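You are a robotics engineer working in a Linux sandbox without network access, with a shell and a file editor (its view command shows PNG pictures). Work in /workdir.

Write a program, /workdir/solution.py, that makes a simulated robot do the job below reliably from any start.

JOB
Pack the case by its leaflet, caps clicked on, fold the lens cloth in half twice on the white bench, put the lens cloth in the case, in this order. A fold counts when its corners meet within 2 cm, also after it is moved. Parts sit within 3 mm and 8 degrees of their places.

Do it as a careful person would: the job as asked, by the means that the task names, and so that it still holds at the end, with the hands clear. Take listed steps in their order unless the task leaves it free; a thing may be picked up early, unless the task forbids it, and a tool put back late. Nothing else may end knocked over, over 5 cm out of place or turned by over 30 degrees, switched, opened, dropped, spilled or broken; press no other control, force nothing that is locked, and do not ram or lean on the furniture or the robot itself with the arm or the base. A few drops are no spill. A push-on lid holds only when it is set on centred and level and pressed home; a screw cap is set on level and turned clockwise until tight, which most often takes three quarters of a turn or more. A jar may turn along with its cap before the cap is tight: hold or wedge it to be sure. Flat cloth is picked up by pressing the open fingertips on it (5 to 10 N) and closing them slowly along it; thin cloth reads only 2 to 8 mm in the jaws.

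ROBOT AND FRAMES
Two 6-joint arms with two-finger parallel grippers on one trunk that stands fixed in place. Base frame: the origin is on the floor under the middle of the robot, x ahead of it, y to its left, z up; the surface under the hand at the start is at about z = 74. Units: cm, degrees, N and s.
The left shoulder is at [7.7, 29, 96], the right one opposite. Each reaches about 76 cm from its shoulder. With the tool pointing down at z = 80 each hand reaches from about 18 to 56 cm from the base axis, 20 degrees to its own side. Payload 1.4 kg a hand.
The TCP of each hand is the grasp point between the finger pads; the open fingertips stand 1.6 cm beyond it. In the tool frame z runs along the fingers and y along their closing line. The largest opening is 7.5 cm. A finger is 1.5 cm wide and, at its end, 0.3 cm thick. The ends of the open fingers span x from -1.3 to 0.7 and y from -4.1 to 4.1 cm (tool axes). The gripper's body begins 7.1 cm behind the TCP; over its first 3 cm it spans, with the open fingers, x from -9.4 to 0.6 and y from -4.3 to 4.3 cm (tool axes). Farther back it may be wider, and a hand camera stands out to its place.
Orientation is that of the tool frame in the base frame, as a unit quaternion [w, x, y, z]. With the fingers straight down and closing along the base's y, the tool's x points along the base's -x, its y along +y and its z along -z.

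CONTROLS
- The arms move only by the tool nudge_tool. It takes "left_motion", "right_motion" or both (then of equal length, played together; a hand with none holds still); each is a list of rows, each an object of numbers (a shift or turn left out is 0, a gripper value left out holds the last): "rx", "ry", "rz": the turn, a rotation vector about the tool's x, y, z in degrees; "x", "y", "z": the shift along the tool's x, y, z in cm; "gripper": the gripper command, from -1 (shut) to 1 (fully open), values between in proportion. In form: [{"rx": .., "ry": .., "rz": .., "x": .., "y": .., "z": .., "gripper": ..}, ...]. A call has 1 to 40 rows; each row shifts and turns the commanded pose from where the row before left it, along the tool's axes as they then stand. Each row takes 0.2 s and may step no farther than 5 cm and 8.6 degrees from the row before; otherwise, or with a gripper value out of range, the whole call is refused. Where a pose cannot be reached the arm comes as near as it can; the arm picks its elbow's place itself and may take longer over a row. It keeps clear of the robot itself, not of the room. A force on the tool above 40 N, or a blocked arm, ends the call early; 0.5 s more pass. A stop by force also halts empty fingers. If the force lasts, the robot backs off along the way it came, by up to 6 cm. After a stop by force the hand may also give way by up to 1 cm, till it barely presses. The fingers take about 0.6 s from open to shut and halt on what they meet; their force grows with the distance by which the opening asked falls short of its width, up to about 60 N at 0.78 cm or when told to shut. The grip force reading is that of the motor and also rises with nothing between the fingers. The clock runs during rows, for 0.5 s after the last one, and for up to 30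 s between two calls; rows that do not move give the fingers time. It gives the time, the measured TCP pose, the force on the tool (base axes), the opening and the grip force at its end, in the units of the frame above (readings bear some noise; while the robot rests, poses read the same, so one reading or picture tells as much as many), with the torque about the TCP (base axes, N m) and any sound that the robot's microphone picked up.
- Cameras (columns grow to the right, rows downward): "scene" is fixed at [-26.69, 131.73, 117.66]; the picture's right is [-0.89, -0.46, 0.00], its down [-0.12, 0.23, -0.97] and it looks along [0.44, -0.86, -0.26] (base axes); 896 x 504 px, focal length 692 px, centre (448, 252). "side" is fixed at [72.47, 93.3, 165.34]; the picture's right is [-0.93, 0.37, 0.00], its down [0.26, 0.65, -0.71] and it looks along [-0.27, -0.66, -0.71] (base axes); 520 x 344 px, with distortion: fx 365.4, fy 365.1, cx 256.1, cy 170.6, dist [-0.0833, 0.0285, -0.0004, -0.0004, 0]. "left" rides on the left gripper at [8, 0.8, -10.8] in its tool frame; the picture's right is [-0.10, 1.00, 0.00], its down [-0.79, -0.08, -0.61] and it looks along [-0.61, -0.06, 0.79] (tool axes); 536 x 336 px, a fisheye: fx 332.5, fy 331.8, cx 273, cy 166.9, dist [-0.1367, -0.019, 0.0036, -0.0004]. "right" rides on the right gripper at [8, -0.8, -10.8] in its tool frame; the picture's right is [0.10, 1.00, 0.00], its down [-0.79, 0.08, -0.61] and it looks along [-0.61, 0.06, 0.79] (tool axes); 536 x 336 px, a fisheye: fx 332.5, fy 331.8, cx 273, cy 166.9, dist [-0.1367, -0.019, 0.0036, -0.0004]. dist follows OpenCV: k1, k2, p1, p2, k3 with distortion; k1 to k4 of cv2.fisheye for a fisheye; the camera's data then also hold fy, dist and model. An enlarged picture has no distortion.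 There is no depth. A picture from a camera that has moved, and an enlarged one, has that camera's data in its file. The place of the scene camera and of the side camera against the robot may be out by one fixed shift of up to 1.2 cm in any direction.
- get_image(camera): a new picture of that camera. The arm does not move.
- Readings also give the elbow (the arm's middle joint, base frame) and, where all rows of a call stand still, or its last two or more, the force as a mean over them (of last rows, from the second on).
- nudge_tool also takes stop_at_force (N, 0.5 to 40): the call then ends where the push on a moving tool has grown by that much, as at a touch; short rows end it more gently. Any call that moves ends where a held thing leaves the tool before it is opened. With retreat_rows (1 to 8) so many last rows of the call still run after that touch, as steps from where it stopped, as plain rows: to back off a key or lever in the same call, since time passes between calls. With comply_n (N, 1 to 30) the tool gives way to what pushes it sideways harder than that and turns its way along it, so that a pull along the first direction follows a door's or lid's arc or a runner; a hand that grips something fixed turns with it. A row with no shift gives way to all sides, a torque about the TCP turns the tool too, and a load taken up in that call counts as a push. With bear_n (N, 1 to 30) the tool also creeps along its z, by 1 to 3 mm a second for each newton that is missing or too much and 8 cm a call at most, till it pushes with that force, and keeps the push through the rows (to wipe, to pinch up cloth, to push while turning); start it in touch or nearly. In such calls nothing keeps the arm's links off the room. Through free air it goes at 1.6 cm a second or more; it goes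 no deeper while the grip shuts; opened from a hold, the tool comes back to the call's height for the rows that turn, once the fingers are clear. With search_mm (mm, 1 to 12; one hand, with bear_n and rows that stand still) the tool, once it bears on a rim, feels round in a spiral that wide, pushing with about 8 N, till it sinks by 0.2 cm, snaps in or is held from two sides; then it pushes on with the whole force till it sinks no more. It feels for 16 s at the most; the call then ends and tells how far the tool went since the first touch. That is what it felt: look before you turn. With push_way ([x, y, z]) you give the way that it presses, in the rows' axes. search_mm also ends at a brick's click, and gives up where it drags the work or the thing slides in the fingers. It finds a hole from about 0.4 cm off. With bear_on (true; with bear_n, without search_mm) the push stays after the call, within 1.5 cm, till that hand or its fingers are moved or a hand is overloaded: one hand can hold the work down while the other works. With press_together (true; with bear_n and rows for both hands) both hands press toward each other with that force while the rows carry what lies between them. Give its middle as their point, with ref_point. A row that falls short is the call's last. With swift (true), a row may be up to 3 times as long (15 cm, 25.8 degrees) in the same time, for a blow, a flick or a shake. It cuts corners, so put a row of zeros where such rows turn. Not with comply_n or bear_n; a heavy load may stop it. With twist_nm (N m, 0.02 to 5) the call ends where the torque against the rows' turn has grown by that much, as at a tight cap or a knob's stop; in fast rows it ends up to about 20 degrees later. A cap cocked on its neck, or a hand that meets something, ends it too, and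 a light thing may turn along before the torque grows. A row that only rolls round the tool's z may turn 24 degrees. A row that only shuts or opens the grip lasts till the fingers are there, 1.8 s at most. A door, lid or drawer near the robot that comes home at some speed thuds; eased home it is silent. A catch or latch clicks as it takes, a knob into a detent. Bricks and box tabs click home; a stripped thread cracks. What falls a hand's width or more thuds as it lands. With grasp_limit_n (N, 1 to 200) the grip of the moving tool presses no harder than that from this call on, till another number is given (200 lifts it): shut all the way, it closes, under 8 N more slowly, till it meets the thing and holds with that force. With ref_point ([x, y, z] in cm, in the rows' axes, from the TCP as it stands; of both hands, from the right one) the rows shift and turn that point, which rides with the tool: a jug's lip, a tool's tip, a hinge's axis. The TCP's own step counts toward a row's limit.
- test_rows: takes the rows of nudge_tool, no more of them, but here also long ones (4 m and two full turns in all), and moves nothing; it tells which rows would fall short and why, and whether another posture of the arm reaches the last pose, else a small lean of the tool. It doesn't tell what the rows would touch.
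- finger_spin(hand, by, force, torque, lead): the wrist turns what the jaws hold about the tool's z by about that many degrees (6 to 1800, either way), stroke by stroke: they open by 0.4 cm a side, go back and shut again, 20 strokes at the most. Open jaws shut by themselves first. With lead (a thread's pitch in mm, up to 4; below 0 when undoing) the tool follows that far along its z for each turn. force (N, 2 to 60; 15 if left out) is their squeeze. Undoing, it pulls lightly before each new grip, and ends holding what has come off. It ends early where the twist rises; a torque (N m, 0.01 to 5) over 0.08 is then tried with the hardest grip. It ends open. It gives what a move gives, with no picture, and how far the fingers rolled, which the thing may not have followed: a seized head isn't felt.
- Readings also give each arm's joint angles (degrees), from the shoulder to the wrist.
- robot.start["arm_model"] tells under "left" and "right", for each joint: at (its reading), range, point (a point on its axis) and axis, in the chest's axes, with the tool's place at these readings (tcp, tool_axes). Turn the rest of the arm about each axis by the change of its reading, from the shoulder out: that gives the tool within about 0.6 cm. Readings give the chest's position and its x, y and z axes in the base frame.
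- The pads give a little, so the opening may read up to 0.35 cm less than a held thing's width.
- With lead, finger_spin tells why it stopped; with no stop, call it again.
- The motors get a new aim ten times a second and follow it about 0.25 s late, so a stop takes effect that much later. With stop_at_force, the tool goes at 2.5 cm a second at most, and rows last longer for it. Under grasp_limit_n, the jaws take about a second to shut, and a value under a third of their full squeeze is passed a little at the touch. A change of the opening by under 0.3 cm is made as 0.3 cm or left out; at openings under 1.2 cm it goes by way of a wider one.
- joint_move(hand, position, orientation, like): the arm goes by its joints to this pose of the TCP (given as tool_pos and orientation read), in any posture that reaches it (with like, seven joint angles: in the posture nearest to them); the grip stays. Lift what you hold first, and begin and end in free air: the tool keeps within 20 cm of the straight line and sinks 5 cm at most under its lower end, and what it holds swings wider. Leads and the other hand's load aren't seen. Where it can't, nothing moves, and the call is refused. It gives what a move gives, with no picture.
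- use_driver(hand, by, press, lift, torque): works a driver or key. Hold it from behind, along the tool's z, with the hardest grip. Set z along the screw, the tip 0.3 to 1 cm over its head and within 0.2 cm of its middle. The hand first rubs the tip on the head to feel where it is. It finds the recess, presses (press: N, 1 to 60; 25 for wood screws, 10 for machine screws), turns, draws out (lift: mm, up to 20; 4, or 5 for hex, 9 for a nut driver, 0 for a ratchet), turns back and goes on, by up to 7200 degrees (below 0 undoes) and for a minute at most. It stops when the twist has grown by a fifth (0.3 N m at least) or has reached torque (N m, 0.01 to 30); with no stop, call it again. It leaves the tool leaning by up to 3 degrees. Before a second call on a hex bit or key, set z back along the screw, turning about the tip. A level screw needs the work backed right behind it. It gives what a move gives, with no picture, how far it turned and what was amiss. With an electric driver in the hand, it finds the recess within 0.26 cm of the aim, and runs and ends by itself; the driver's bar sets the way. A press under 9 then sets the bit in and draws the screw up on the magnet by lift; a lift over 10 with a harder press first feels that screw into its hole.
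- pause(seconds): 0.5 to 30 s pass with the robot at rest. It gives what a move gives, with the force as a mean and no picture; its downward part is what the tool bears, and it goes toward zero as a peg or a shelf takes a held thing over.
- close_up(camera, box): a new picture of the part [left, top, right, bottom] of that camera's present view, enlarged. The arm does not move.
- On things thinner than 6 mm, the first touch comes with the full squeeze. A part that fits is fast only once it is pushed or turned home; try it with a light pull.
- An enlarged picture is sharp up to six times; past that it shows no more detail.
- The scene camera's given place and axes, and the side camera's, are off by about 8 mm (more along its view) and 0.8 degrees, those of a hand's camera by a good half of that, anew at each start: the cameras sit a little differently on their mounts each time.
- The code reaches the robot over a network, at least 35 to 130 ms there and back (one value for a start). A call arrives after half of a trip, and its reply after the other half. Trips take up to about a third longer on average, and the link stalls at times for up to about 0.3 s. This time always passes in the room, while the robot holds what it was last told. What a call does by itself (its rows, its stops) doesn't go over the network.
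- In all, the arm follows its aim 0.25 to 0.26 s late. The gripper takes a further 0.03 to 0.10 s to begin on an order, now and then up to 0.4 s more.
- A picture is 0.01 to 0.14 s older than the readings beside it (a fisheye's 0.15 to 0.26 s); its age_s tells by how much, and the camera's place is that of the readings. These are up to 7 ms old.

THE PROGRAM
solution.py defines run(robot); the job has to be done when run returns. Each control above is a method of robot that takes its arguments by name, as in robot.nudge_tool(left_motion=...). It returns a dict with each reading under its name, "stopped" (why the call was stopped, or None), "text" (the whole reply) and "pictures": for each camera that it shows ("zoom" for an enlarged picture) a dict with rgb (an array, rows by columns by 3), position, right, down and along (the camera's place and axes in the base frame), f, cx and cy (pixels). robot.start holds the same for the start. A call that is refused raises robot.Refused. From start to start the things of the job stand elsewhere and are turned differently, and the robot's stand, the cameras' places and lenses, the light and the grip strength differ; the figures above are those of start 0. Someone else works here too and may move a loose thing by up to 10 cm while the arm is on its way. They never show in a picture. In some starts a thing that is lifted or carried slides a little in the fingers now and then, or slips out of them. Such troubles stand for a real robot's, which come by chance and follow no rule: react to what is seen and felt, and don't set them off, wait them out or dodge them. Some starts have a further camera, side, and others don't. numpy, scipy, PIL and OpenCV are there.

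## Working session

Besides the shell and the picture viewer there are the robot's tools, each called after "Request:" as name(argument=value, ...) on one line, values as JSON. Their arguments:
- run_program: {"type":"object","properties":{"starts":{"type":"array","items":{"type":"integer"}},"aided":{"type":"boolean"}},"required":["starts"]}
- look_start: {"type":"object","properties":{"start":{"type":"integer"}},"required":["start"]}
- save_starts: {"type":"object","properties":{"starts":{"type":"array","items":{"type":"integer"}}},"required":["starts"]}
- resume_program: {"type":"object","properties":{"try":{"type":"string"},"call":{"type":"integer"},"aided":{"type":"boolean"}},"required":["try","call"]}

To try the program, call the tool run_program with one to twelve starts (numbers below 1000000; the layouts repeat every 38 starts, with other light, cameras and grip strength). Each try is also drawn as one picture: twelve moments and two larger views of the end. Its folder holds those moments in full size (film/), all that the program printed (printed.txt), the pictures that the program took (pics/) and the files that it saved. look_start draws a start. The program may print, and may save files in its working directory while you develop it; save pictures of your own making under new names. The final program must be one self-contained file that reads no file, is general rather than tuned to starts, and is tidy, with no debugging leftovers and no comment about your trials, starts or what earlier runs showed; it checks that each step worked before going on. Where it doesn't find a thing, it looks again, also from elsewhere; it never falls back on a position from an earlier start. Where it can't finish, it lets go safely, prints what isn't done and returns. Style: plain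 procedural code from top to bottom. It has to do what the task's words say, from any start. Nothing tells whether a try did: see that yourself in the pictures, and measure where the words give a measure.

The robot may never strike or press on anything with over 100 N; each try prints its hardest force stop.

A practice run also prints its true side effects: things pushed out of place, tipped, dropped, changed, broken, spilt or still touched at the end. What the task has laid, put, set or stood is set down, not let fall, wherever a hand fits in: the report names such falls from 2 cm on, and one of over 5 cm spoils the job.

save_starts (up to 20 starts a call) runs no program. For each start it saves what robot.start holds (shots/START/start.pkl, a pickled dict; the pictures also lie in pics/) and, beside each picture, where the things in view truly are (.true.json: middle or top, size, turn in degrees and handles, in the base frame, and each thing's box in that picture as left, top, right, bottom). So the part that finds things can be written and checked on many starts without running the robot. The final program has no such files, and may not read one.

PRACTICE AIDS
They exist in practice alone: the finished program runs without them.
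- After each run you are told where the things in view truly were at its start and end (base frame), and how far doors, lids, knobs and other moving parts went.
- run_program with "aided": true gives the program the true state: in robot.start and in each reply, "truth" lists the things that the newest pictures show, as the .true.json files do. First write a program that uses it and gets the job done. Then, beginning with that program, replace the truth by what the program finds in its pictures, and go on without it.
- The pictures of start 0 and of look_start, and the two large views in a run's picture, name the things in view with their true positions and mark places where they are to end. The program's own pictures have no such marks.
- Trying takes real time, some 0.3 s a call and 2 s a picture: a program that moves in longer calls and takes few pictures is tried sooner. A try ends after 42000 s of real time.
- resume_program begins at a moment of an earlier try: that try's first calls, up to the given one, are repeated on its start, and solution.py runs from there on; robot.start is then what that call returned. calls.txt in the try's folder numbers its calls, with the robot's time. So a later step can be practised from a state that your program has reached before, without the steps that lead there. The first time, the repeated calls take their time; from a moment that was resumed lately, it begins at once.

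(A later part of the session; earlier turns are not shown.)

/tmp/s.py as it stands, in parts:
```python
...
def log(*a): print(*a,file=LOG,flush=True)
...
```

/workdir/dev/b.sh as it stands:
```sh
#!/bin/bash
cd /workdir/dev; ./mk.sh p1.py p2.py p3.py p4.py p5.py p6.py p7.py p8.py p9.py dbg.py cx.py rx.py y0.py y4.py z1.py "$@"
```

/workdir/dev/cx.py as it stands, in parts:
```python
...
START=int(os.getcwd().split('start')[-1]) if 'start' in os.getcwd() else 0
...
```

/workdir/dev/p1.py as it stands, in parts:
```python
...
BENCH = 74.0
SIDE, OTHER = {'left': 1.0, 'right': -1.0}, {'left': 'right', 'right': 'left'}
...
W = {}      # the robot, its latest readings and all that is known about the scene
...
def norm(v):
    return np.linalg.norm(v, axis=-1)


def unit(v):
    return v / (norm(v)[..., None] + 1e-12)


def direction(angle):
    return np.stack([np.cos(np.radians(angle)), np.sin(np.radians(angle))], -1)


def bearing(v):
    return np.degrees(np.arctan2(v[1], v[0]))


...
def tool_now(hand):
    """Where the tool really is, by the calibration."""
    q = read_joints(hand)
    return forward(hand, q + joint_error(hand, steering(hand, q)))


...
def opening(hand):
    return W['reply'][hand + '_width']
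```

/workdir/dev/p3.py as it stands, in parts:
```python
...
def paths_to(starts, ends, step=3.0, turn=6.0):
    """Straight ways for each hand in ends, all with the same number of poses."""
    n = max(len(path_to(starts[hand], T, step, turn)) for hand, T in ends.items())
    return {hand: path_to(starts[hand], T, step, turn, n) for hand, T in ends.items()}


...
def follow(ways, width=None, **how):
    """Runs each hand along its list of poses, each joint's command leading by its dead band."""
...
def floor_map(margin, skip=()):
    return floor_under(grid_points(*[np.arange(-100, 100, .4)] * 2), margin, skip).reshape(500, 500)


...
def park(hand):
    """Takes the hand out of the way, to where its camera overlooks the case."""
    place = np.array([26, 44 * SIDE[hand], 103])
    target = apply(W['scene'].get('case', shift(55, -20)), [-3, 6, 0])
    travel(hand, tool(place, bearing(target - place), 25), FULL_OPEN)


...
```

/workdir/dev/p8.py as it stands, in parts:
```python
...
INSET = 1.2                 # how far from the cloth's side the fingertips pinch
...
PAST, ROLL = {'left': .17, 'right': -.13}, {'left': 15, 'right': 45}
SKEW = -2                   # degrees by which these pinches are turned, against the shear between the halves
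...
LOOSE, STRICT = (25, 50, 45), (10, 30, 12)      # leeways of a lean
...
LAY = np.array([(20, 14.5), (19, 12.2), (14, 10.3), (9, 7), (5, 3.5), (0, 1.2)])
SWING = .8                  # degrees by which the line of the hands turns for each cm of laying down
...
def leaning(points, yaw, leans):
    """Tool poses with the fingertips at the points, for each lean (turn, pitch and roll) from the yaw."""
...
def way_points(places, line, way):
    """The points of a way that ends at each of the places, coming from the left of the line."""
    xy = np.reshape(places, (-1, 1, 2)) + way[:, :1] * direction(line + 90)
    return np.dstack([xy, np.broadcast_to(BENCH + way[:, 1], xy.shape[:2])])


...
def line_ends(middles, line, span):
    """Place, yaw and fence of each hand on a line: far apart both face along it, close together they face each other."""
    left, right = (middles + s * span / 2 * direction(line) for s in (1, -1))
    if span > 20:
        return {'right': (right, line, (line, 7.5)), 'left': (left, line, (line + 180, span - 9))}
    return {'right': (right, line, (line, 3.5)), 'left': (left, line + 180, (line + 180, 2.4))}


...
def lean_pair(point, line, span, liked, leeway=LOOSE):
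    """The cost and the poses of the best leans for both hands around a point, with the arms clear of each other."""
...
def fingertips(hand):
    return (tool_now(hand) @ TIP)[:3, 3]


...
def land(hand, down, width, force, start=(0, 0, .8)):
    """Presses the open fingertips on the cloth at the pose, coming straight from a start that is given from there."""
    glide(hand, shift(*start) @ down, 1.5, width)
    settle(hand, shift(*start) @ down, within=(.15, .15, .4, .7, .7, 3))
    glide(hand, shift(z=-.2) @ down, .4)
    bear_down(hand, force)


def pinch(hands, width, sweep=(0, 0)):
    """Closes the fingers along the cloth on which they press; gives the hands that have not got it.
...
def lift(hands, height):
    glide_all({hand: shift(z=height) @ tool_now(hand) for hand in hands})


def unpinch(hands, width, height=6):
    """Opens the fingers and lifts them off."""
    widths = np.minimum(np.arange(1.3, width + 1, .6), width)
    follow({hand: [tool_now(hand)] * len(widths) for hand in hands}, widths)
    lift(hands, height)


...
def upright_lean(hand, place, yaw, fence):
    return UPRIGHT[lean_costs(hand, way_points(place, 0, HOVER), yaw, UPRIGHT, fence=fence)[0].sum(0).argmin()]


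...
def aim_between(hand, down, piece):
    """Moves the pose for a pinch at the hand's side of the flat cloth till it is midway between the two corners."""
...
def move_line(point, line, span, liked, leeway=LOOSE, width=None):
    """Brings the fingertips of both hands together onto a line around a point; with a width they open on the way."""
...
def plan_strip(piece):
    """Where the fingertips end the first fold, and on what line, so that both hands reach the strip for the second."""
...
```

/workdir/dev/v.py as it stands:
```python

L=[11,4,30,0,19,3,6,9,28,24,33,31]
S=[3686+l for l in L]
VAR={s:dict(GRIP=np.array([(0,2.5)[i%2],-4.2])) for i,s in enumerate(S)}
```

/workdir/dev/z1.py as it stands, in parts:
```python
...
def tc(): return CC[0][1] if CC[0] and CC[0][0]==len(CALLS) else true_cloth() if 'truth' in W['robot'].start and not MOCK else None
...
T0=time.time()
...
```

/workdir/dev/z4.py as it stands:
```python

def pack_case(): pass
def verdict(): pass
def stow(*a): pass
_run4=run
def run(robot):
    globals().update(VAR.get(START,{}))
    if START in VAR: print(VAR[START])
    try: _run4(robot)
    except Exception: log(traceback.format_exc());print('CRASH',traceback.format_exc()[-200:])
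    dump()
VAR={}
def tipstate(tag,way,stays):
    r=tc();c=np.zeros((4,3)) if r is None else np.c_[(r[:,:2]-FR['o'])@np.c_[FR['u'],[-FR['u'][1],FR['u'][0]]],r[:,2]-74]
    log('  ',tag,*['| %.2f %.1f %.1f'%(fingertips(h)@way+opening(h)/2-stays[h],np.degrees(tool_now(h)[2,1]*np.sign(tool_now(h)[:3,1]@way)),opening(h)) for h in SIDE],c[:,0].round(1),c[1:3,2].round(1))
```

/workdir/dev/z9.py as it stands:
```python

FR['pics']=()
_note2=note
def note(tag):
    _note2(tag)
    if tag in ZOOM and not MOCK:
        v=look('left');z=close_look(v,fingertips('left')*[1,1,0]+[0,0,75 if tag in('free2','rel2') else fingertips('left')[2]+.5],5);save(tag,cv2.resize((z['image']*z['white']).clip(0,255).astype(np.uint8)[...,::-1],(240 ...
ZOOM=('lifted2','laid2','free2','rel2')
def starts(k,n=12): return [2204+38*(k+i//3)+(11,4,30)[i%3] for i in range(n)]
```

```bash
cd /workdir/dev; cat > ze.py <<'E'

class Done(Exception): pass
B=dict(LAY=LAY,step=1.5,ROLL=ROLL,SWING=SWING,k_roll=1,span=0,zig=0)
VS={'base':{},'slow':dict(step=.35),'moving':dict(LAY=np.array([(22,14.5),(17,12.2),(13,10.3),(9,7),(5,3.5),(0,1.2)])),
 'roll45':dict(ROLL={'left':45,'right':45}),'swing0':dict(SWING=0),'late':dict(k_roll=3),'zig':dict(zig=1.5),'taut':dict(span=.9)}
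def move_line2(point,line,span,liked,leeway=LOOSE,step=1.5):
    for _ in range(3):
        left, right = fingertips('left'), fingertips('right')
        start, start_line, ways = (left + right) / 2, bearing(left - right), {hand: [tool_now(hand)] for hand in SIDE}
        for k in np.linspace(0, 1, 2 + int(max(norm(point - start) / 6, abs(line - start_line) / 15)))[1:]:
            poses = lean_pair(start + k * (point - start), start_line + k * (line - start_line), span, liked, leeway)[1]
            for hand, way in paths_to({hand: way[-1] for hand, way in ways.items()}, poses, step, 4).items():
                ways[hand] += way
        if follow({hand: way[1:] for hand, way in ways.items()}): return poses
def sgn():
    c=tc()
    if c is None: return [0]*6
    U=unit((c[0]+c[3]-c[1]-c[2])[:2]);q=c[:,:2]@np.c_[U,[-U[1],U[0]]]
    return np.round([*(q[0]-q[3]),*(q[1]-q[2]),c[0,2]-c[3,2],c[1,2]-c[2,2]],2)
def lean_of(hand,line):
    a=Rotation.from_matrix(tool_now(hand)[:3,:3]).as_euler('ZXY',degrees=True);return [round((a[0]-line+180)%360-180),round((360-a[2])%360-180),round(a[1])]
def lay(V,goal,goal_line,span,leans):
    rolled={hand:(0,leans[hand][1],V['ROLL'][hand]) for hand in SIDE};L=V['LAY'];tr=[]
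    for k,point in enumerate(way_points(goal,goal_line,L)[0]):
        line=goal_line+V['SWING']*L[k,0];how=(leans,LOOSE) if k<V['k_roll'] else (rolled,LOOSE) if k<len(L)-2 else (rolled,STRICT)
        if V['zig'] and 1<k<5:
            here=(fingertips('left')+fingertips('right'))/2
            for j in (1,2,3): move_line2(here+(point-here)*j/4+np.r_[direction(line)*V['zig']*(1,0,-1)[j-1],0],line,span,*how) if j!=2 else 0
        move_line2(point,line,span+V['span']*(k>0),*how,step=V['step'] if k>1 else 1.5)
        tr.append(sgn())
    return tr
_move_line=move_line
def fold_first(piece):
    middle, line, width, length = piece
    goal, goal_line = plan_strip(piece)
    W['floor'] = floor_map(.8)
    leans, downs = {}, {}
    park('left')
    for hand, (place, yaw, fence) in line_ends(middle, line, width - 2 * INSET).items():
        leans[hand] = upright_lean(hand, place, yaw, fence)
        downs[hand] = aim_between(hand, leaning(np.r_[place, BENCH], yaw + SKEW, leans[hand])[0], piece)
    note(('fold', goal, goal_line, *leans.values()))
    for hand in downs: land(hand, downs[hand], 4.2, 8)
    pinch(list(downs),4.2);lift(SIDE,1.5)
    left, right = fingertips('left'), fingertips('right')
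    span = norm(left - right) - .3
    lift(SIDE, 2)
    move_line((left + right) / 2 + [0, 0, 15.5], bearing(left - right), span, leans)
    R=np.random.default_rng(START)
    for i,name in enumerate(np.concatenate([R.permutation(list(VS)) for _ in range(ROUNDS)])):
        try: tr=lay({**B,**VS[name]},goal,goal_line,span,leans)
        except Trouble as t: log('LAYFAIL',name,t)
        log('LAY',i,name,*np.ravel(tr[:2]+tr[-1:]),*lean_of('left',goal_line),*lean_of('right',goal_line),opening('left'),opening('right'))
        move_line2(way_points(goal,goal_line,np.array([(7,11)]))[0,0],goal_line+4,span,leans)
        move_line2(way_points(goal,goal_line,np.array([(14,16)]))[0,0],goal_line+10,span,leans)
        if min(map(opening,SIDE))<.06: break
    print('laid',i+1,round(time.time()-T0));lay(B,goal,goal_line,span,leans);unpinch(SIDE,3.5)
    raise SystemExit
ROUNDS=2
_run9=run
def run(robot):
    try: _run9(robot)
    except SystemExit: pass
E
echo "VAR={}" > v.py; cat cx.py rx.py | head -30; ./b.sh z4.py z9.py ze.py v.py; timeout 550 python3 mock.py 11 | tail -5; grep LAY /tmp/mock*/log.txt | head -8
```

```text
import glob
START=int(os.getcwd().split('start')[-1]) if 'start' in os.getcwd() else 0
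def save(tag,im): cv2.imwrite(f'z{len(glob.glob("z*.png")):02d}_{tag}.png',im)
def true_cloth(tag=None,pic=False):
    r=W['robot'].get_image(camera='scene');t=[t for t in r.get('truth',[]) if t['name']=='lens cloth']
    if not t: return None
    c=np.array(t[0]['own_corners'])
    if tag: log(tag,c.round(1).tolist(),'open',t[0]['lies_open'],'top',t[0]['top_z'],'gaps',np.array([norm(c[i]-c[i-1]) for i in range(4)]).round(1))
    if pic:
        p=r['pictures']['scene'];e=np.r_[c.mean(0)[:2],79]-p['position'];u=p['cx']+p['f']*(e@p['right'])/(e@p['along']);v=p['cy']+p['f']*(e@p['down'])/(e@p['along']);u=int(np.clip(u,130,766));v=int(np.clip(v,80,424))
        save(tag,W['robot'].close_up(camera='scene',box=[u-130,v-80,u+130,v+80])['pictures']['zoom']['rgb'][...,::-1])
    return c
def shot(tag,hand):
    v=look(hand);save(tag+hand[0],(v['image']*v['white']).clip(0,255).astype(np.uint8)[:,60:480,::-1]);return v
def topdump(tag,views,outline):
    im,seen=top_view(views);im=(im[...,::-1]*190).clip(0,255).astype(np.uint8);c=outline.mean(0);i,j=int((c[0]-10)/CELL),int((c[1]+55)/CELL)
    im=np.pad(im,((90,90),(90,90),(0,0)))[i+20:i+160,j+20:j+160][::-1,::-1];save(tag,cv2.resize(im,None,fx=2,fy=2))
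    R=rectangle(outline);log(tag,'rect',R[0],np.array(R[1:]),len(views))
def spread(tag,pic=False):
    c=true_cloth(None if not pic else tag,pic);d=norm(c[:,None]-c[None]);log('  ',tag,'adj',np.array([d[i,i-1] for i in range(4)]).round(1),'diag',round(d[0,2],1),round(d[1,3],1),'mean',c.mean(0).round(1));return c
def resume(robot,run):
    begin(robot);_,S,_=pickle.load(open(f'/workdir/runs/{run}/d.pkl','rb'));W.update(S);W['front']=W['scene']['case'][0,3]-28.3
    for h in SIDE: anchor(h,read_pose(h))
    for h in SIDE:
        W['open view'][h]=look(h)
def state(tag,hands=SIDE,pic=False):
    true_cloth(tag,pic);log('   tips',*[fingertips(h) for h in hands],*[opening(h) for h in hands],*[np.array(W['reply'][h+'_wrist_force']) for h in hands])
laid 16 39
MOCK 11 done 185 calls 667 s sim 40 s real
/tmp/mock/log.txt:LAY 0 moving 0 0 0 0 0 0 0 0 0 0 0 0 0 0 0 0 0 0 0 35 15 -12 15 30 0.2 0.2
/tmp/mock/log.txt:LAY 1 swing0 0 0 0 0 0 0 0 0 0 0 0 0 0 0 0 0 0 0 0 35 15 -12 15 30 0.2 0.2
/tmp/mock/log.txt:LAY 2 roll45 0 0 0 0 0 0 0 0 0 0 0 0 0 0 0 0 0 0 0 45 30 -12 15 30 0.2 0.2
/tmp/mock/log.txt:LAY 3 zig 0 0 0 0 0 0 0 0 0 0 0 0 0 0 0 0 0 0 0 35 15 -12 15 30 0.2 0.2
/tmp/mock/log.txt:LAY 4 late 0 0 0 0 0 0 0 0 0 0 0 0 0 0 0 0 0 0 0 35 15 -12 15 30 0.2 0.2
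/tmp/mock/log.txt:LAY 5 base 0 0 0 0 0 0 0 0 0 0 0 0 0 0 0 0 0 0 0 35 15 -12 15 30 0.2 0.2
/tmp/mock/log.txt:LAY 6 slow 0 0 0 0 0 0 0 0 0 0 0 0 0 0 0 0 0 0 0 35 15 -12 15 30 0.2 0.2
/tmp/mock/log.txt:LAY 7 taut 0 0 0 0 0 0 0 0 0 0 0 0 0 0 0 0 0 0 0 35 15 -12 15 30 0.2 0.2
```

```bash
python3 -c "print([2204+38*(40+i//3)+(11,4,30)[i%3] for i in range(12)])"
```

```text
[3735, 3728, 3754, 3773, 3766, 3792, 3811, 3804, 3830, 3849, 3842, 3868]
```

Request:
run_program(starts=[3735,3728,3754,3773,3766,3792,3811,3804,3830,3849,3842,3868], aided=true)

```text
start 3735: the program ran to its end; ended at 465 s after 220 calls; force stops 0; side effects: none; picture: runs/114_start3735/film.png
truly, at the start (base frame, cm): polish tin middle [38.0, -22.0, 75.6], turned -149.0 degrees; eye loupe middle [39.4, -46.9, 75.8], turned -65.0 degrees; lens brush middle [28.4, -19.5, 77.8], turned 173.0 degrees; dust blower middle [30.0, -39.6, 78.6], turned -156.0 degrees; swab tube middle [38.0, -32.6, 77.5], turned -173.0 degrees; lens cleaner middle [34.2, -14.1, 78.1], turned 105.0 degrees; cleaner cap middle [33.0, -5.1, 75.3], turned 153.0 degrees; swab cap middle [38.8, -6.2, 74.7], turned -56.0 degrees; polish cap middle [29.2, -28.3, 74.6], turned 79.0 degrees; lens cloth middle [51.2, 20.3, 74.0], its own corners [[39.4, 37.3, 74.1], [34.4, 9.7, 74.1], [62.2, 4.1, 74.1], [67.3, 31.7, 74.1]], 100% lying open; white bench top [59.0, -6.5, 74.0], turned -90.0 degrees; case top [53.0, -30.9, 74.5], turned -90.0 degrees; blue case middle [53.0, -24.5, 75.2], turned -90.0 degrees
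truly, at the end (base frame, cm): polish tin middle [38.0, -22.0, 75.6], turned -149.0 degrees; eye loupe middle [39.4, -46.9, 75.8], turned -65.0 degrees; lens brush middle [28.4, -19.5, 77.8], turned 173.0 degrees; dust blower middle [30.0, -39.6, 78.6], turned -156.0 degrees; swab tube middle [38.0, -32.6, 77.5], turned -173.0 degrees; lens cleaner middle [34.2, -14.1, 78.1], turned 105.0 degrees; cleaner cap middle [33.0, -5.1, 75.3], turned 153.0 degrees; swab cap middle [38.8, -6.2, 74.7], turned -56.0 degrees; polish cap middle [29.2, -28.3, 74.6], turned 79.0 degrees; lens cloth middle [42.6, 14.2, 74.2], its own corners [[54.5, 25.3, 74.1], [27.7, 16.5, 74.2], [27.4, 16.5, 74.1], [54.6, 23.6, 74.1]], 53% lying open; white bench top [59.0, -6.5, 74.0], turned -90.0 degrees; case top [53.0, -30.9, 74.5], turned -90.0 degrees; blue case middle [53.0, -24.5, 75.2], turned -90.0 degrees; leaflet middle [78.4, -24.5, 87.3], turned -92.0 degrees
laid 16 1732

start 3728: the program ran to its end; ended at 459 s after 211 calls; force stops 0; side effects: none; picture: runs/114_start3728/film.png
truly, at the start (base frame, cm): polish tin middle [31.2, -34.3, 75.6], turned -82.0 degrees; eye loupe middle [37.9, -22.4, 75.8], turned -93.0 degrees; lens brush middle [37.7, -28.2, 77.8], turned 51.0 degrees; dust blower middle [34.0, -43.2, 78.6], turned 106.0 degrees; swab tube middle [38.0, -8.8, 77.5], turned -84.0 degrees; lens cleaner middle [29.7, -26.4, 78.1], turned -116.0 degrees; cleaner cap middle [36.3, -3.0, 75.3], turned 171.0 degrees; swab cap middle [28.4, -4.0, 74.7], turned -64.0 degrees; polish cap middle [29.4, -19.3, 74.6], turned -78.0 degrees; lens cloth middle [47.6, 25.7, 74.0], its own corners [[33.2, 40.5, 74.1], [32.8, 12.4, 74.1],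 [61.1, 11.4, 74.1], [61.6, 39.5, 74.1]], 100% lying open; white bench top [59.0, -1.5, 74.0], turned -90.0 degrees; case top [53.0, -25.9, 74.5], turned -90.0 degrees; blue case middle [53.0, -19.5, 75.2], turned -90.0 degrees
truly, at the end (base frame, cm): polish tin middle [31.2, -34.3, 75.6], turned -82.0 degrees; eye loupe middle [37.9, -22.4, 75.8], turned -93.0 degrees; lens brush middle [37.7, -28.2, 77.8], turned 51.0 degrees; dust blower middle [34.0, -43.2, 78.6], turned 106.0 degrees; swab tube middle [38.0, -8.8, 77.5], turned -84.0 degrees; lens cleaner middle [29.7, -26.4, 78.1], turned -116.0 degrees; cleaner cap middle [36.3, -3.0, 75.3], turned 171.0 degrees; swab cap middle [28.4, -4.0, 74.7], turned -64.0 degrees; polish cap middle [29.4, -19.3, 74.6], turned -78.0 degrees; lens cloth middle [47.6, 19.3, 74.2], its own corners [[62.3, 26.0, 74.2], [34.1, 26.2, 74.2], [34.0, 26.2, 74.1], [62.0, 25.1, 74.1]], 53% lying open; white bench top [59.0, -1.5, 74.0], turned -90.0 degrees; case top [53.0, -25.9, 74.5], turned -90.0 degrees; blue case middle [53.0, -19.5, 75.2], turned -90.0 degrees; leaflet middle [78.7, -11.6, 87.3], turned -82.0 degrees
laid 16 1668

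start 3754: the program ran to its end; ended at 457 s after 214 calls; force stops 0; side effects: none; picture: runs/114_start3754/film.png
truly, at the start (base frame, cm): polish tin middle [40.2, -47.1, 75.6], turned -83.0 degrees; eye loupe middle [38.0, -30.1, 75.8], turned 155.0 degrees; lens brush middle [36.6, -22.4, 77.8], turned -58.0 degrees; dust blower middle [31.2, -43.0, 78.6], turned -77.0 degrees; swab tube middle [24.5, -21.0, 77.5], turned 141.0 degrees; lens cleaner middle [35.8, -13.5, 78.1], turned 143.0 degrees; cleaner cap middle [41.7, -3.5, 75.3], turned -29.0 degrees; swab cap middle [30.8, -3.3, 74.7], turned 1.0 degrees; polish cap middle [30.8, -22.9, 74.6], turned -96.0 degrees; lens cloth middle [46.5, 15.8, 74.0], its own corners [[27.8, 24.5, 74.1], [37.6, -1.7, 74.1], [64.3, 7.4, 74.1], [54.6, 33.8, 74.1]], 100% lying open; white bench top [59.0, -6.5, 74.0], turned -90.0 degrees; case top [53.0, -30.9, 74.5], turned -90.0 degrees; blue case middle [53.0, -24.5, 75.2], turned -90.0 degrees
truly, at the end (base frame, cm): polish tin middle [40.2, -47.1, 75.6], turned -83.0 degrees; eye loupe middle [38.0, -30.1, 75.8], turned 155.0 degrees; lens brush middle [36.6, -22.4, 77.8], turned -58.0 degrees; dust blower middle [31.2, -43.0, 78.6], turned -77.0 degrees; swab tube middle [24.5, -21.0, 77.5], turned 141.0 degrees; lens cleaner middle [35.8, -13.5, 78.1], turned 143.0 degrees; cleaner cap middle [41.7, -3.5, 75.3], turned -29.0 degrees; swab cap middle [30.8, -3.3, 74.7], turned 1.0 degrees; polish cap middle [30.8, -22.9, 74.6], turned -96.0 degrees; lens cloth middle [47.8, 11.6, 74.2], its own corners [[62.7, 17.6, 74.2], [34.8, 18.7, 74.2], [34.2, 19.0, 74.1], [62.3, 17.4, 74.1]], 53% lying open; white bench top [59.0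, -6.5, 74.0], turned -90.0 degrees; case top [53.0, -30.9, 74.5], turned -90.0 degrees; blue case middle [53.0, -24.5, 75.2], turned -90.0 degrees; leaflet middle [80.6, -27.7, 87.3], turned -90.0 degrees
laid 16 1629

start 3773: the program ran to its end; ended at 461 s after 217 calls; force stops 0; side effects: none; picture: runs/114_start3773/film.png
truly, at the start (base frame, cm): polish tin middle [38.0, -22.0, 75.6], turned -149.0 degrees; eye loupe middle [39.4, -46.9, 75.8], turned -65.0 degrees; lens brush middle [28.4, -19.5, 77.8], turned 173.0 degrees; dust blower middle [30.0, -39.6, 78.6], turned -156.0 degrees; swab tube middle [38.0, -32.6, 77.5], turned -173.0 degrees; lens cleaner middle [34.2, -14.1, 78.1], turned 105.0 degrees; cleaner cap middle [33.0, -5.1, 75.3], turned 153.0 degrees; swab cap middle [38.8, -6.2, 74.7], turned -56.0 degrees; polish cap middle [29.2, -28.3, 74.6], turned 79.0 degrees; lens cloth middle [51.2, 20.3, 74.0], its own corners [[39.4, 37.3, 74.1], [34.4, 9.7, 74.1], [62.2, 4.1, 74.1], [67.3, 31.7, 74.1]], 100% lying open; white bench top [59.0, -6.5, 74.0], turned -90.0 degrees; case top [53.0, -30.9, 74.5], turned -90.0 degrees; blue case middle [53.0, -24.5, 75.2], turned -90.0 degrees
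truly, at the end (base frame, cm): polish tin middle [38.0, -22.0, 75.6], turned -149.0 degrees; eye loupe middle [39.4, -46.9, 75.8], turned -65.0 degrees; lens brush middle [28.4, -19.5, 77.8], turned 173.0 degrees; dust blower middle [30.0, -39.6, 78.6], turned -156.0 degrees; swab tube middle [38.0, -32.6, 77.5], turned -173.0 degrees; lens cleaner middle [34.2, -14.1, 78.1], turned 105.0 degrees; cleaner cap middle [33.0, -5.1, 75.3], turned 153.0 degrees; swab cap middle [38.8, -6.2, 74.7], turned -56.0 degrees; polish cap middle [29.2, -28.3, 74.6], turned 79.0 degrees; lens cloth middle [43.0, 14.6, 74.2], its own corners [[54.4, 25.9, 74.1], [27.8, 16.5, 74.2], [27.8, 16.7, 74.1], [54.7, 24.8, 74.1]], 53% lying open; white bench top [59.0, -6.5, 74.0], turned -90.0 degrees; case top [53.0, -30.9, 74.5], turned -90.0 degrees; blue case middle [53.0, -24.5, 75.2], turned -90.0 degrees; leaflet middle [78.4, -24.5, 87.3], turned -92.0 degrees
laid 16 1677

start 3766: the program ran to its end; ended at 679 s after 275 calls; force stops 0; side effects: none; picture: runs/114_start3766/film.png
truly, at the start (base frame, cm): polish tin middle [31.2, -34.3, 75.6], turned -82.0 degrees; eye loupe middle [37.9, -22.4, 75.8], turned -93.0 degrees; lens brush middle [37.7, -28.2, 77.8], turned 51.0 degrees; dust blower middle [34.0, -43.2, 78.6], turned 106.0 degrees; swab tube middle [38.0, -8.8, 77.5], turned -84.0 degrees; lens cleaner middle [29.7, -26.4, 78.1], turned -116.0 degrees; cleaner cap middle [36.3, -3.0, 75.3], turned 171.0 degrees; swab cap middle [28.4, -4.0, 74.7], turned -64.0 degrees; polish cap middle [29.4, -19.3, 74.6], turned -78.0 degrees; lens cloth middle [47.6, 25.7, 74.0], its own corners [[33.2, 40.5, 74.1], [32.8, 12.4, 74.1],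 [61.1, 11.4, 74.1], [61.6, 39.5, 74.1]], 100% lying open; white bench top [59.0, -1.5, 74.0], turned -90.0 degrees; case top [53.0, -25.9, 74.5], turned -90.0 degrees; blue case middle [53.0, -19.5, 75.2], turned -90.0 degrees
truly, at the end (base frame, cm): polish tin middle [31.2, -34.3, 75.6], turned -82.0 degrees; eye loupe middle [37.9, -22.4, 75.8], turned -93.0 degrees; lens brush middle [37.7, -28.2, 77.8], turned 51.0 degrees; dust blower middle [34.0, -43.2, 78.6], turned 106.0 degrees; swab tube middle [38.0, -8.8, 77.5], turned -84.0 degrees; lens cleaner middle [29.7, -26.4, 78.1], turned -116.0 degrees; cleaner cap middle [36.3, -3.0, 75.3], turned 171.0 degrees; swab cap middle [28.4, -4.0, 74.7], turned -64.0 degrees; polish cap middle [29.4, -19.3, 74.6], turned -78.0 degrees; lens cloth middle [43.9, 18.7, 75.0], its own corners [[57.1, 26.0, 74.1], [30.7, 20.8, 74.1], [32.6, 12.1, 74.1], [50.0, 26.9, 74.1]], 38% lying open; white bench top [59.0, -1.5, 74.0], turned -90.0 degrees; case top [53.0, -25.9, 74.5], turned -90.0 degrees; blue case middle [53.0, -19.5, 75.2], turned -90.0 degrees; leaflet middle [78.7, -11.6, 87.3], turned -82.0 degrees
laid 16 2358

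start 3792: the program ran to its end; ended at 480 s after 215 calls; force stops 0; side effects: none; picture: runs/114_start3792/film.png
truly, at the start (base frame, cm): polish tin middle [40.2, -47.1, 75.6], turned -83.0 degrees; eye loupe middle [38.0, -30.1, 75.8], turned 155.0 degrees; lens brush middle [36.6, -22.4, 77.8], turned -58.0 degrees; dust blower middle [31.2, -43.0, 78.6], turned -77.0 degrees; swab tube middle [24.5, -21.0, 77.5], turned 141.0 degrees; lens cleaner middle [35.8, -13.5, 78.1], turned 143.0 degrees; cleaner cap middle [41.7, -3.5, 75.3], turned -29.0 degrees; swab cap middle [30.8, -3.3, 74.7], turned 1.0 degrees; polish cap middle [30.8, -22.9, 74.6], turned -96.0 degrees; lens cloth middle [46.5, 15.8, 74.0], its own corners [[27.8, 24.5, 74.1], [37.6, -1.7, 74.1], [64.3, 7.4, 74.1], [54.6, 33.8, 74.1]], 100% lying open; white bench top [59.0, -6.5, 74.0], turned -90.0 degrees; case top [53.0, -30.9, 74.5], turned -90.0 degrees; blue case middle [53.0, -24.5, 75.2], turned -90.0 degrees
truly, at the end (base frame, cm): polish tin middle [40.2, -47.1, 75.6], turned -83.0 degrees; eye loupe middle [38.0, -30.1, 75.8], turned 155.0 degrees; lens brush middle [36.6, -22.4, 77.8], turned -58.0 degrees; dust blower middle [31.2, -43.0, 78.6], turned -77.0 degrees; swab tube middle [24.5, -21.0, 77.5], turned 141.0 degrees; lens cleaner middle [35.8, -13.5, 78.1], turned 143.0 degrees; cleaner cap middle [41.7, -3.5, 75.3], turned -29.0 degrees; swab cap middle [30.8, -3.3, 74.7], turned 1.0 degrees; polish cap middle [30.8, -22.9, 74.6], turned -96.0 degrees; lens cloth middle [42.7, 16.5, 74.2], its own corners [[54.1, 27.7, 74.2], [27.7, 18.5, 74.1], [27.7, 18.9, 74.1], [54.7, 26.7, 74.1]], 53% lying open; white bench top [59.0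, -6.5, 74.0], turned -90.0 degrees; case top [53.0, -30.9, 74.5], turned -90.0 degrees; blue case middle [53.0, -24.5, 75.2], turned -90.0 degrees
laid 16 1676

start 3811: the program ran to its end; ended at 297 s after 120 calls; force stops 0; side effects: none; picture: runs/114_start3811/film.png
truly, at the start (base frame, cm): polish tin middle [38.0, -22.0, 75.6], turned -149.0 degrees; eye loupe middle [39.4, -46.9, 75.8], turned -65.0 degrees; lens brush middle [28.4, -19.5, 77.8], turned 173.0 degrees; dust blower middle [30.0, -39.6, 78.6], turned -156.0 degrees; swab tube middle [38.0, -32.6, 77.5], turned -173.0 degrees; lens cleaner middle [34.2, -14.1, 78.1], turned 105.0 degrees; cleaner cap middle [33.0, -5.1, 75.3], turned 153.0 degrees; swab cap middle [38.8, -6.2, 74.7], turned -56.0 degrees; polish cap middle [29.2, -28.3, 74.6], turned 79.0 degrees; lens cloth middle [51.2, 20.3, 74.0], its own corners [[39.4, 37.3, 74.1], [34.4, 9.7, 74.1], [62.2, 4.1, 74.1], [67.3, 31.7, 74.1]], 100% lying open; white bench top [59.0, -6.5, 74.0], turned -90.0 degrees; case top [53.0, -30.9, 74.5], turned -90.0 degrees; blue case middle [53.0, -24.5, 75.2], turned -90.0 degrees
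truly, at the end (base frame, cm): polish tin middle [38.0, -22.0, 75.6], turned -149.0 degrees; eye loupe middle [39.4, -46.9, 75.8], turned -65.0 degrees; lens brush middle [28.4, -19.5, 77.8], turned 173.0 degrees; dust blower middle [30.0, -39.6, 78.6], turned -156.0 degrees; swab tube middle [38.0, -32.6, 77.5], turned -173.0 degrees; lens cleaner middle [34.2, -14.1, 78.1], turned 105.0 degrees; cleaner cap middle [33.0, -5.1, 75.3], turned 153.0 degrees; swab cap middle [38.8, -6.2, 74.7], turned -56.0 degrees; polish cap middle [29.2, -28.3, 74.6], turned 79.0 degrees; lens cloth middle [51.3, 20.6, 75.8], its own corners [[53.2, 30.4, 74.1], [54.0, 18.1, 74.0], [56.0, 15.6, 74.1], [49.7, 24.5, 74.6]], 22% lying open; white bench top [59.0, -6.5, 74.0], turned -90.0 degrees; case top [53.0, -30.9, 74.5], turned -90.0 degrees; spot lens middle [37.5, 76.5, 74.5], turned -90.0 degrees

start 3804: the program ran to its end; ended at 454 s after 213 calls; force stops 0; side effects: none; picture: runs/114_start3804/film.png
truly, at the start (base frame, cm): polish tin middle [31.2, -34.3, 75.6], turned -82.0 degrees; eye loupe middle [37.9, -22.4, 75.8], turned -93.0 degrees; lens brush middle [37.7, -28.2, 77.8], turned 51.0 degrees; dust blower middle [34.0, -43.2, 78.6], turned 106.0 degrees; swab tube middle [38.0, -8.8, 77.5], turned -84.0 degrees; lens cleaner middle [29.7, -26.4, 78.1], turned -116.0 degrees; cleaner cap middle [36.3, -3.0, 75.3], turned 171.0 degrees; swab cap middle [28.4, -4.0, 74.7], turned -64.0 degrees; polish cap middle [29.4, -19.3, 74.6], turned -78.0 degrees; lens cloth middle [47.6, 25.7, 74.0], its own corners [[33.2, 40.5, 74.1], [32.8, 12.4, 74.1], [61.1, 11.4, 74.1], [61.6, 39.5, 74.1]], 100% lying open; white bench top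 [59.0, -1.5, 74.0], turned -90.0 degrees; case top [53.0, -25.9, 74.5], turned -90.0 degrees; blue case middle [53.0, -19.5, 75.2], turned -90.0 degrees
truly, at the end (base frame, cm): polish tin middle [31.2, -34.3, 75.6], turned -82.0 degrees; eye loupe middle [37.9, -22.4, 75.8], turned -93.0 degrees; lens brush middle [37.7, -28.2, 77.8], turned 51.0 degrees; dust blower middle [34.0, -43.2, 78.6], turned 106.0 degrees; swab tube middle [38.0, -8.8, 77.5], turned -84.0 degrees; lens cleaner middle [29.7, -26.4, 78.1], turned -116.0 degrees; cleaner cap middle [36.3, -3.0, 75.3], turned 171.0 degrees; swab cap middle [28.4, -4.0, 74.7], turned -64.0 degrees; polish cap middle [29.4, -19.3, 74.6], turned -78.0 degrees; lens cloth middle [47.4, 19.5, 74.2], its own corners [[62.0, 26.3, 74.2], [33.9, 26.1, 74.1], [33.4, 25.9, 74.1], [61.5, 26.2, 74.1]], 53% lying open; white bench top [59.0, -1.5, 74.0], turned -90.0 degrees; case top [53.0, -25.9, 74.5], turned -90.0 degrees; leaflet middle [78.7, -11.6, 87.3], turned -82.0 degrees; blue case middle [53.0, -19.5, 75.2], turned -90.0 degrees
laid 16 1740

start 3830: the program ran to its end; ended at 473 s after 213 calls; force stops 0; side effects: none; picture: runs/114_start3830/film.png
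truly, at the start (base frame, cm): polish tin middle [40.2, -47.1, 75.6], turned -83.0 degrees; eye loupe middle [38.0, -30.1, 75.8], turned 155.0 degrees; lens brush middle [36.6, -22.4, 77.8], turned -58.0 degrees; dust blower middle [31.2, -43.0, 78.6], turned -77.0 degrees; swab tube middle [24.5, -21.0, 77.5], turned 141.0 degrees; lens cleaner middle [35.9, -13.5, 78.1], turned 143.0 degrees; cleaner cap middle [41.7, -3.4, 75.3], turned -29.0 degrees; swab cap middle [30.8, -3.3, 74.7], turned 1.0 degrees; polish cap middle [30.8, -22.9, 74.6], turned -96.0 degrees; lens cloth middle [46.5, 15.8, 74.0], its own corners [[27.8, 24.5, 74.1], [37.6, -1.7, 74.1], [64.3, 7.4, 74.1], [54.6, 33.8, 74.1]], 100% lying open; white bench top [59.0, -6.5, 74.0], turned -90.0 degrees; case top [53.0, -30.9, 74.5], turned -90.0 degrees; blue case middle [53.0, -24.5, 75.2], turned -90.0 degrees
truly, at the end (base frame, cm): polish tin middle [40.2, -47.1, 75.6], turned -83.0 degrees; eye loupe middle [38.0, -30.1, 75.8], turned 155.0 degrees; lens brush middle [36.6, -22.4, 77.8], turned -58.0 degrees; dust blower middle [31.2, -43.0, 78.6], turned -77.0 degrees; swab tube middle [24.5, -21.0, 77.5], turned 141.0 degrees; lens cleaner middle [35.9, -13.5, 78.1], turned 143.0 degrees; cleaner cap middle [41.7, -3.4, 75.3], turned -29.0 degrees; swab cap middle [30.8, -3.3, 74.7], turned 1.0 degrees; polish cap middle [30.8, -22.9, 74.6], turned -96.0 degrees; lens cloth middle [42.8, 15.8, 74.2], its own corners [[54.3, 27.0, 74.2], [28.0, 17.4, 74.3], [27.7, 17.7, 74.1], [54.2, 26.6, 74.1]], 53% lying open; white bench top [59.0, -6.5, 74.0], turned -90.0 degrees; case top [53.0, -30.9, 74.5], turned -90.0 degrees; blue case middle [53.0, -24.5, 75.2], turned -90.0 degrees
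laid 16 1696

start 3849: the program ran to its end; ended at 483 s after 213 calls; force stops 0; side effects: none; picture: runs/114_start3849/film.png
truly, at the start (base frame, cm): polish tin middle [38.0, -22.0, 75.6], turned -149.0 degrees; eye loupe middle [39.4, -46.8, 75.8], turned -65.0 degrees; lens brush middle [28.4, -19.5, 77.8], turned 173.0 degrees; dust blower middle [30.0, -39.6, 78.6], turned -156.0 degrees; swab tube middle [38.0, -32.6, 77.5], turned -173.0 degrees; lens cleaner middle [34.3, -14.1, 78.1], turned 105.0 degrees; cleaner cap middle [33.0, -5.1, 75.3], turned 153.0 degrees; swab cap middle [38.8, -6.1, 74.7], turned -56.0 degrees; polish cap middle [29.2, -28.3, 74.6], turned 79.0 degrees; lens cloth middle [51.2, 20.4, 74.0], its own corners [[39.4, 37.4, 74.1], [34.4, 9.7, 74.1], [62.2, 4.1, 74.1], [67.2, 31.8, 74.1]], 100% lying open; white bench top [59.0, -6.5, 74.0], turned -90.0 degrees; case top [53.0, -30.9, 74.5], turned -90.0 degrees; blue case middle [53.0, -24.5, 75.2], turned -90.0 degrees
truly, at the end (base frame, cm): polish tin middle [38.0, -22.0, 75.6], turned -149.0 degrees; eye loupe middle [39.4, -46.8, 75.8], turned -65.0 degrees; lens brush middle [28.4, -19.5, 77.8], turned 173.0 degrees; dust blower middle [30.0, -39.6, 78.6], turned -156.0 degrees; swab tube middle [38.0, -32.6, 77.5], turned -173.0 degrees; lens cleaner middle [34.3, -14.1, 78.1], turned 105.0 degrees; cleaner cap middle [33.0, -5.1, 75.3], turned 153.0 degrees; swab cap middle [38.8, -6.1, 74.7], turned -56.0 degrees; polish cap middle [29.2, -28.3, 74.6], turned 79.0 degrees; lens cloth middle [42.7, 14.3, 74.2], its own corners [[54.0, 26.0, 74.1], [27.6, 16.1, 74.1], [27.3, 15.7, 74.1], [53.9, 25.0, 74.1]], 53% lying open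; white bench top [59.0, -6.5, 74.0], turned -90.0 degrees; case top [53.0, -30.9, 74.5], turned -90.0 degrees; blue case middle [53.0, -24.5, 75.2], turned -90.0 degrees; leaflet middle [78.4, -24.5, 87.3], turned -92.0 degrees
laid 16 1726

start 3842: the program ran to its end; ended at 466 s after 210 calls; force stops 0; side effects: none; picture: runs/114_start3842/film.png
truly, at the start (base frame, cm): polish tin middle [31.2, -34.3, 75.6], turned -82.0 degrees; eye loupe middle [37.9, -22.4, 75.8], turned -93.0 degrees; lens brush middle [37.7, -28.2, 77.8], turned 51.0 degrees; dust blower middle [34.0, -43.2, 78.6], turned 106.0 degrees; swab tube middle [38.0, -8.8, 77.5], turned -84.0 degrees; lens cleaner middle [29.7, -26.4, 78.1], turned -116.0 degrees; cleaner cap middle [36.3, -3.0, 75.3], turned 171.0 degrees; swab cap middle [28.4, -4.0, 74.7], turned -64.0 degrees; polish cap middle [29.4, -19.3, 74.6], turned -78.0 degrees; lens cloth middle [47.6, 25.7, 74.0], its own corners [[33.2, 40.5, 74.1], [32.8, 12.4, 74.1], [61.1, 11.4, 74.1], [61.6, 39.5, 74.1]], 100% lying open; white bench top [59.0, -1.5, 74.0], turned -90.0 degrees; case top [53.0, -25.9, 74.5], turned -90.0 degrees; blue case middle [53.0, -19.5, 75.2], turned -90.0 degrees
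truly, at the end (base frame, cm): polish tin middle [31.2, -34.3, 75.6], turned -82.0 degrees; eye loupe middle [37.9, -22.4, 75.8], turned -93.0 degrees; lens brush middle [37.7, -28.2, 77.8], turned 51.0 degrees; dust blower middle [34.0, -43.2, 78.6], turned 106.0 degrees; swab tube middle [38.0, -8.8, 77.5], turned -84.0 degrees; lens cleaner middle [29.7, -26.4, 78.1], turned -116.0 degrees; cleaner cap middle [36.3, -3.0, 75.3], turned 171.0 degrees; swab cap middle [28.4, -4.0, 74.7], turned -64.0 degrees; polish cap middle [29.4, -19.3, 74.6], turned -78.0 degrees; lens cloth middle [47.5, 19.2, 74.2], its own corners [[62.6, 25.3, 74.2], [34.4, 26.1, 74.2], [33.5, 26.0, 74.1], [61.6, 25.5, 74.1]], 53% lying open; white bench top [59.0, -1.5, 74.0], turned -90.0 degrees; case top [53.0, -25.9, 74.5], turned -90.0 degrees; blue case middle [53.0, -19.5, 75.2], turned -90.0 degrees; leaflet middle [78.7, -11.6, 87.3], turned -82.0 degrees
laid 16 1708

start 3868: the program ran to its end; ended at 466 s after 216 calls; force stops 0; side effects: none; picture: runs/114_start3868/film.png
truly, at the start (base frame, cm): polish tin middle [40.2, -47.1, 75.6], turned -83.0 degrees; eye loupe middle [38.0, -30.1, 75.8], turned 155.0 degrees; lens brush middle [36.6, -22.4, 77.8], turned -58.0 degrees; dust blower middle [31.2, -43.0, 78.6], turned -77.0 degrees; swab tube middle [24.5, -21.0, 77.5], turned 141.0 degrees; lens cleaner middle [35.8, -13.5, 78.1], turned 143.0 degrees; cleaner cap middle [41.7, -3.5, 75.3], turned -29.0 degrees; swab cap middle [30.8, -3.3, 74.7], turned 1.0 degrees; polish cap middle [30.8, -22.9, 74.6], turned -96.0 degrees; lens cloth middle [46.5, 15.8, 74.0], its own corners [[27.8, 24.5, 74.1], [37.6, -1.7, 74.1], [64.3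, 7.4, 74.1], [54.6, 33.8, 74.1]], 100% lying open; white bench top [59.0, -6.5, 74.0], turned -90.0 degrees; case top [53.0, -30.9, 74.5], turned -90.0 degrees; blue case middle [53.0, -24.5, 75.2], turned -90.0 degrees
truly, at the end (base frame, cm): polish tin middle [40.2, -47.1, 75.6], turned -83.0 degrees; eye loupe middle [38.0, -30.1, 75.8], turned 155.0 degrees; lens brush middle [36.6, -22.4, 77.8], turned -58.0 degrees; dust blower middle [31.2, -43.0, 78.6], turned -77.0 degrees; swab tube middle [24.5, -21.0, 77.5], turned 141.0 degrees; lens cleaner middle [35.8, -13.5, 78.1], turned 143.0 degrees; cleaner cap middle [41.7, -3.5, 75.3], turned -29.0 degrees; swab cap middle [30.8, -3.3, 74.7], turned 1.0 degrees; polish cap middle [30.8, -22.9, 74.6], turned -96.0 degrees; lens cloth middle [42.8, 16.1, 74.2], its own corners [[54.5, 27.0, 74.2], [27.9, 18.1, 74.2], [27.6, 18.4, 74.1], [54.5, 26.6, 74.1]], 53% lying open; white bench top [59.0, -6.5, 74.0], turned -90.0 degrees; case top [53.0, -30.9, 74.5], turned -90.0 degrees; blue case middle [53.0, -24.5, 75.2], turned -90.0 degrees
laid 16 1683
```

```bash
cd /workdir/dev; cat > la.py <<'E'
import sys,glob,numpy as np
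np.set_printoptions(precision=2,suppress=True,linewidth=190)
D={}
for r in sys.argv[1:]:
  for d in sorted(glob.glob('/workdir/runs/%s_*'%r)):
    L=[l.split() for l in open(d+'/log.txt') if l.startswith('LAY ')]
    if len(L)<8: continue
    X=np.array([l[3:] for l in L],float)
    if np.median(abs(X[:,12:16]).max(1))>3: print('skip',d);continue
    o=sorted(range(len(L)),key=lambda i:L[i][2])
    print(d[-4:],int(d[-4:])%38,'g',' '.join('%+.1f'%X[i,13] for i in o),'hang',X[:,4].mean().round(1),X[[i for i in o if L[i][2]=='base'][0],18:24].astype(int))
    for l,x in zip(L,X): D.setdefault(l[2],[]).append(np.r_[x,x[12:16]-np.median(X[:,12:16],0)])
print(sorted(D))
for k in sorted(D):
    X=np.array(D[k]);ok=abs(X[:,12:16]).max(1)<3;print('%7s'%k,len(X),(~ok).sum(),'s g sn n',X[ok,12:16].mean(0),X[ok,12:16].std(0),'lean',X[ok,18:24].mean(0).round())
E
python3 la.py 114; grep -v '^LAY' /workdir/runs/114_start3811/log.txt | head -20 | cut -c1-200;  grep -v '^LAY' /workdir/runs/114_start3766/log.txt | head -16 | cut -c1-200
```

```text
3728 4 g +0.6 +0.9 +0.8 +0.7 +0.2 +0.4 -0.1 +0.2 +0.1 +0.3 +0.2 +0.3 +0.2 +0.3 +0.4 +0.4 hang -0.2 [ 1 25 15  0 35 30]
3735 11 g +1.7 +1.7 +1.4 +1.3 +1.7 +1.6 +1.5 +1.0 +1.7 +1.7 +1.6 +1.5 +1.3 +1.2 +1.5 +1.5 hang -1.4 [ 0 25 15  0 35 30]
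3754 30 g +0.4 +0.3 +0.7 +0.8 +0.0 +0.0 -0.9 -0.4 +0.3 +0.3 -0.2 -0.1 +0.0 +0.1 +0.4 +0.0 hang 0.3 [ 0 34 15  1 36 30]
skip /workdir/runs/114_start3766
3773 11 g +0.1 +1.2 +0.9 +1.0 +0.6 +1.1 +0.2 +1.1 +1.1 +1.1 +0.5 +1.1 +1.0 +0.9 +0.9 +1.1 hang -0.7 [-11  25  15   0  35  30]
3792 30 g +1.0 +0.9 +0.8 +1.1 +0.3 +0.3 -0.0 -0.1 +0.5 +1.0 +0.5 +0.6 +0.3 +0.5 +0.4 +0.8 hang -0.7 [ 0 24 15  0 36 30]
3804 4 g +0.4 +0.2 +0.6 +0.5 +0.1 +0.1 -0.2 -0.1 +0.2 +0.3 +0.1 +0.2 +0.5 +0.2 +0.2 +0.3 hang -0.2 [ 1 25 15  0 40 30]
3830 30 g +0.2 +0.6 +0.4 +0.7 -0.2 +0.3 -0.9 -0.8 +0.2 +0.3 -0.0 +0.2 +0.2 +0.4 -0.1 +0.1 hang -0.4 [ 0 25 15  1 36 30]
3842 4 g -0.3 -0.2 -0.4 -0.4 -0.4 -0.4 -0.7 -1.1 -0.3 -0.3 -0.3 -0.2 -0.4 -0.2 -0.3 -0.2 hang 0.6 [ 0 25 15  0 35 30]
3849 11 g +0.8 +0.9 +0.4 +0.9 +0.6 +0.7 -0.1 +0.7 -0.0 +1.0 +0.7 +0.7 +0.8 +1.1 +0.7 +0.8 hang -0.7 [-11  25  15   0  25  30]
3868 30 g +0.5 +0.3 +1.0 +1.2 +0.2 +0.4 -0.7 -0.2 +0.3 +0.5 +0.7 +0.3 +0.5 +0.1 +0.5 +0.3 hang -0.7 [ 0 24 15  0 36 30]
['base', 'late', 'moving', 'roll45', 'slow', 'swing0', 'taut', 'zig']
   base 20 0 s g sn n [ 0.32  0.61  0.33 -0.16] [0.29 0.52 0.25 0.19] lean [-2. 26. 15.  0. 35. 30.]
   late 20 0 s g sn n [ 0.3   0.73  0.28 -0.1 ] [0.33 0.46 0.29 0.15] lean [-2. 26. 15.  0. 35. 30.]
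 moving 20 0 s g sn n [ 0.37  0.39  0.38 -0.17] [0.27 0.54 0.23 0.2 ] lean [-2. 26. 15.  0. 35. 30.]
 roll45 20 0 s g sn n [ 0.64 -0.07  0.62 -0.18] [0.28 0.7  0.28 0.2 ] lean [-3. 26. 18.  0. 35. 30.]
   slow 20 0 s g sn n [ 0.37  0.52  0.35 -0.14] [0.29 0.55 0.26 0.21] lean [-2. 26. 15.  0. 35. 30.]
 swing0 20 0 s g sn n [ 0.43  0.43  0.47 -0.09] [0.24 0.51 0.24 0.17] lean [-2. 26. 15.  0. 35. 30.]
   taut 20 0 s g sn n [ 0.38  0.46  0.37 -0.04] [0.28 0.46 0.25 0.21] lean [-0. 30. 15.  0. 27. 30.]
    zig 20 0 s g sn n [0.48 0.49 0.46 0.51] [0.29 0.49 0.24 0.97] lean [-2. 26. 15.  0. 35. 30.]
STAGE PACKED call 34 57.5 135 None
cost reach the cloth with both hands -0.6
aim near (array([50.92, 20.75]), 78.79920196533203, 28.2122859954834, 28.89215660095215) [50.92 20.75] 78.79920196533203 24.75
STAGE FLAT call 40 83.3 161 (array([50.92, 20.75]), 78.79920196533203, 28.2122859954834, 28.89215660095215)
cost lay down the folded cloth 0.6
cost look at the cloth 0.7
aim right [62.7   4.91] [34.35 11.13] 0.4580593469938056
cost look at the cloth 0.5
aim left [67.05 31.74] [39.7  37.76] 0.17655726553504858
fold [44.43 10.87] 20 [ 0. 35.  0.] [ 0. 15.  0.]
  TROUBLE <run_path>.Trouble: the cloth slipped from the fingers
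cost reach the cloth with both hands -0.1
aim near (array([49.09, 25.69]), 101.76828861236572, 23.566604614257812, 22.230701446533203) [49.09 25.69] 101.76828861236572 24.75
STAGE FLAT call 77 184.6 396 (array([49.09, 25.69]), 101.76828861236572, 23.566604614257812, 22.230701446533203)
cost lay down the folded cloth 0.7
cost look at the cloth 0.9
aim right [64.18 18.01] None 0.6612640223855498
cost look at the cloth 0.5
aim left [54.77 38.72] None 0.1547673906630589
fold [43.32 15.29] 10 [-24.  45.   0.] [0. 5. 0.]
STAGE PACKED call 34 58.3 129 None
cost reach the cloth with both hands -0.6
aim near (array([46.13, 25.72]), 87.75425720214844, 27.591154098510742, 28.384660720825195) [46.13 25.72] 87.75425720214844 23.75
STAGE FLAT call 38 78.7 148 (array([46.13, 25.72]), 87.75425720214844, 27.591154098510742, 28.384660720825195)
cost lay down the folded cloth 0.6
cost look at the cloth 0.7
aim right [61.08 11.74] [32.09 13.05] -0.11252560376897282
cost look at the cloth 0.5
aim left [60.3  38.83] [32.45 40.31] 0.2435809509086117
fold [46.92  7.78] -10 [ 0. 35.  0.] [ 0. 15.  0.]
   ! 58 stopped in row 13 (left hand): the held thing left the tool; the commanded pose is now the measured one stopped in row 13 (left hand): the held thing left the tool; the commanded pose is now t
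   ! 67 stopped in row 2 (left hand): the held thing left the tool; the commanded pose is now the measured one stopped in row 2 (left hand): the held thing left the tool; the commanded pose is now the
  TROUBLE <run_path>.Trouble: the cloth slipped from the fingers
cost reach the cloth with both hands 0.8
aim near (array([43.13, 22.74]), 65.224853515625, 21.518014907836914, 24.433963775634766) [43.25 20.  ] 90 23.75
cost slide the cloth into reach -6.5
```

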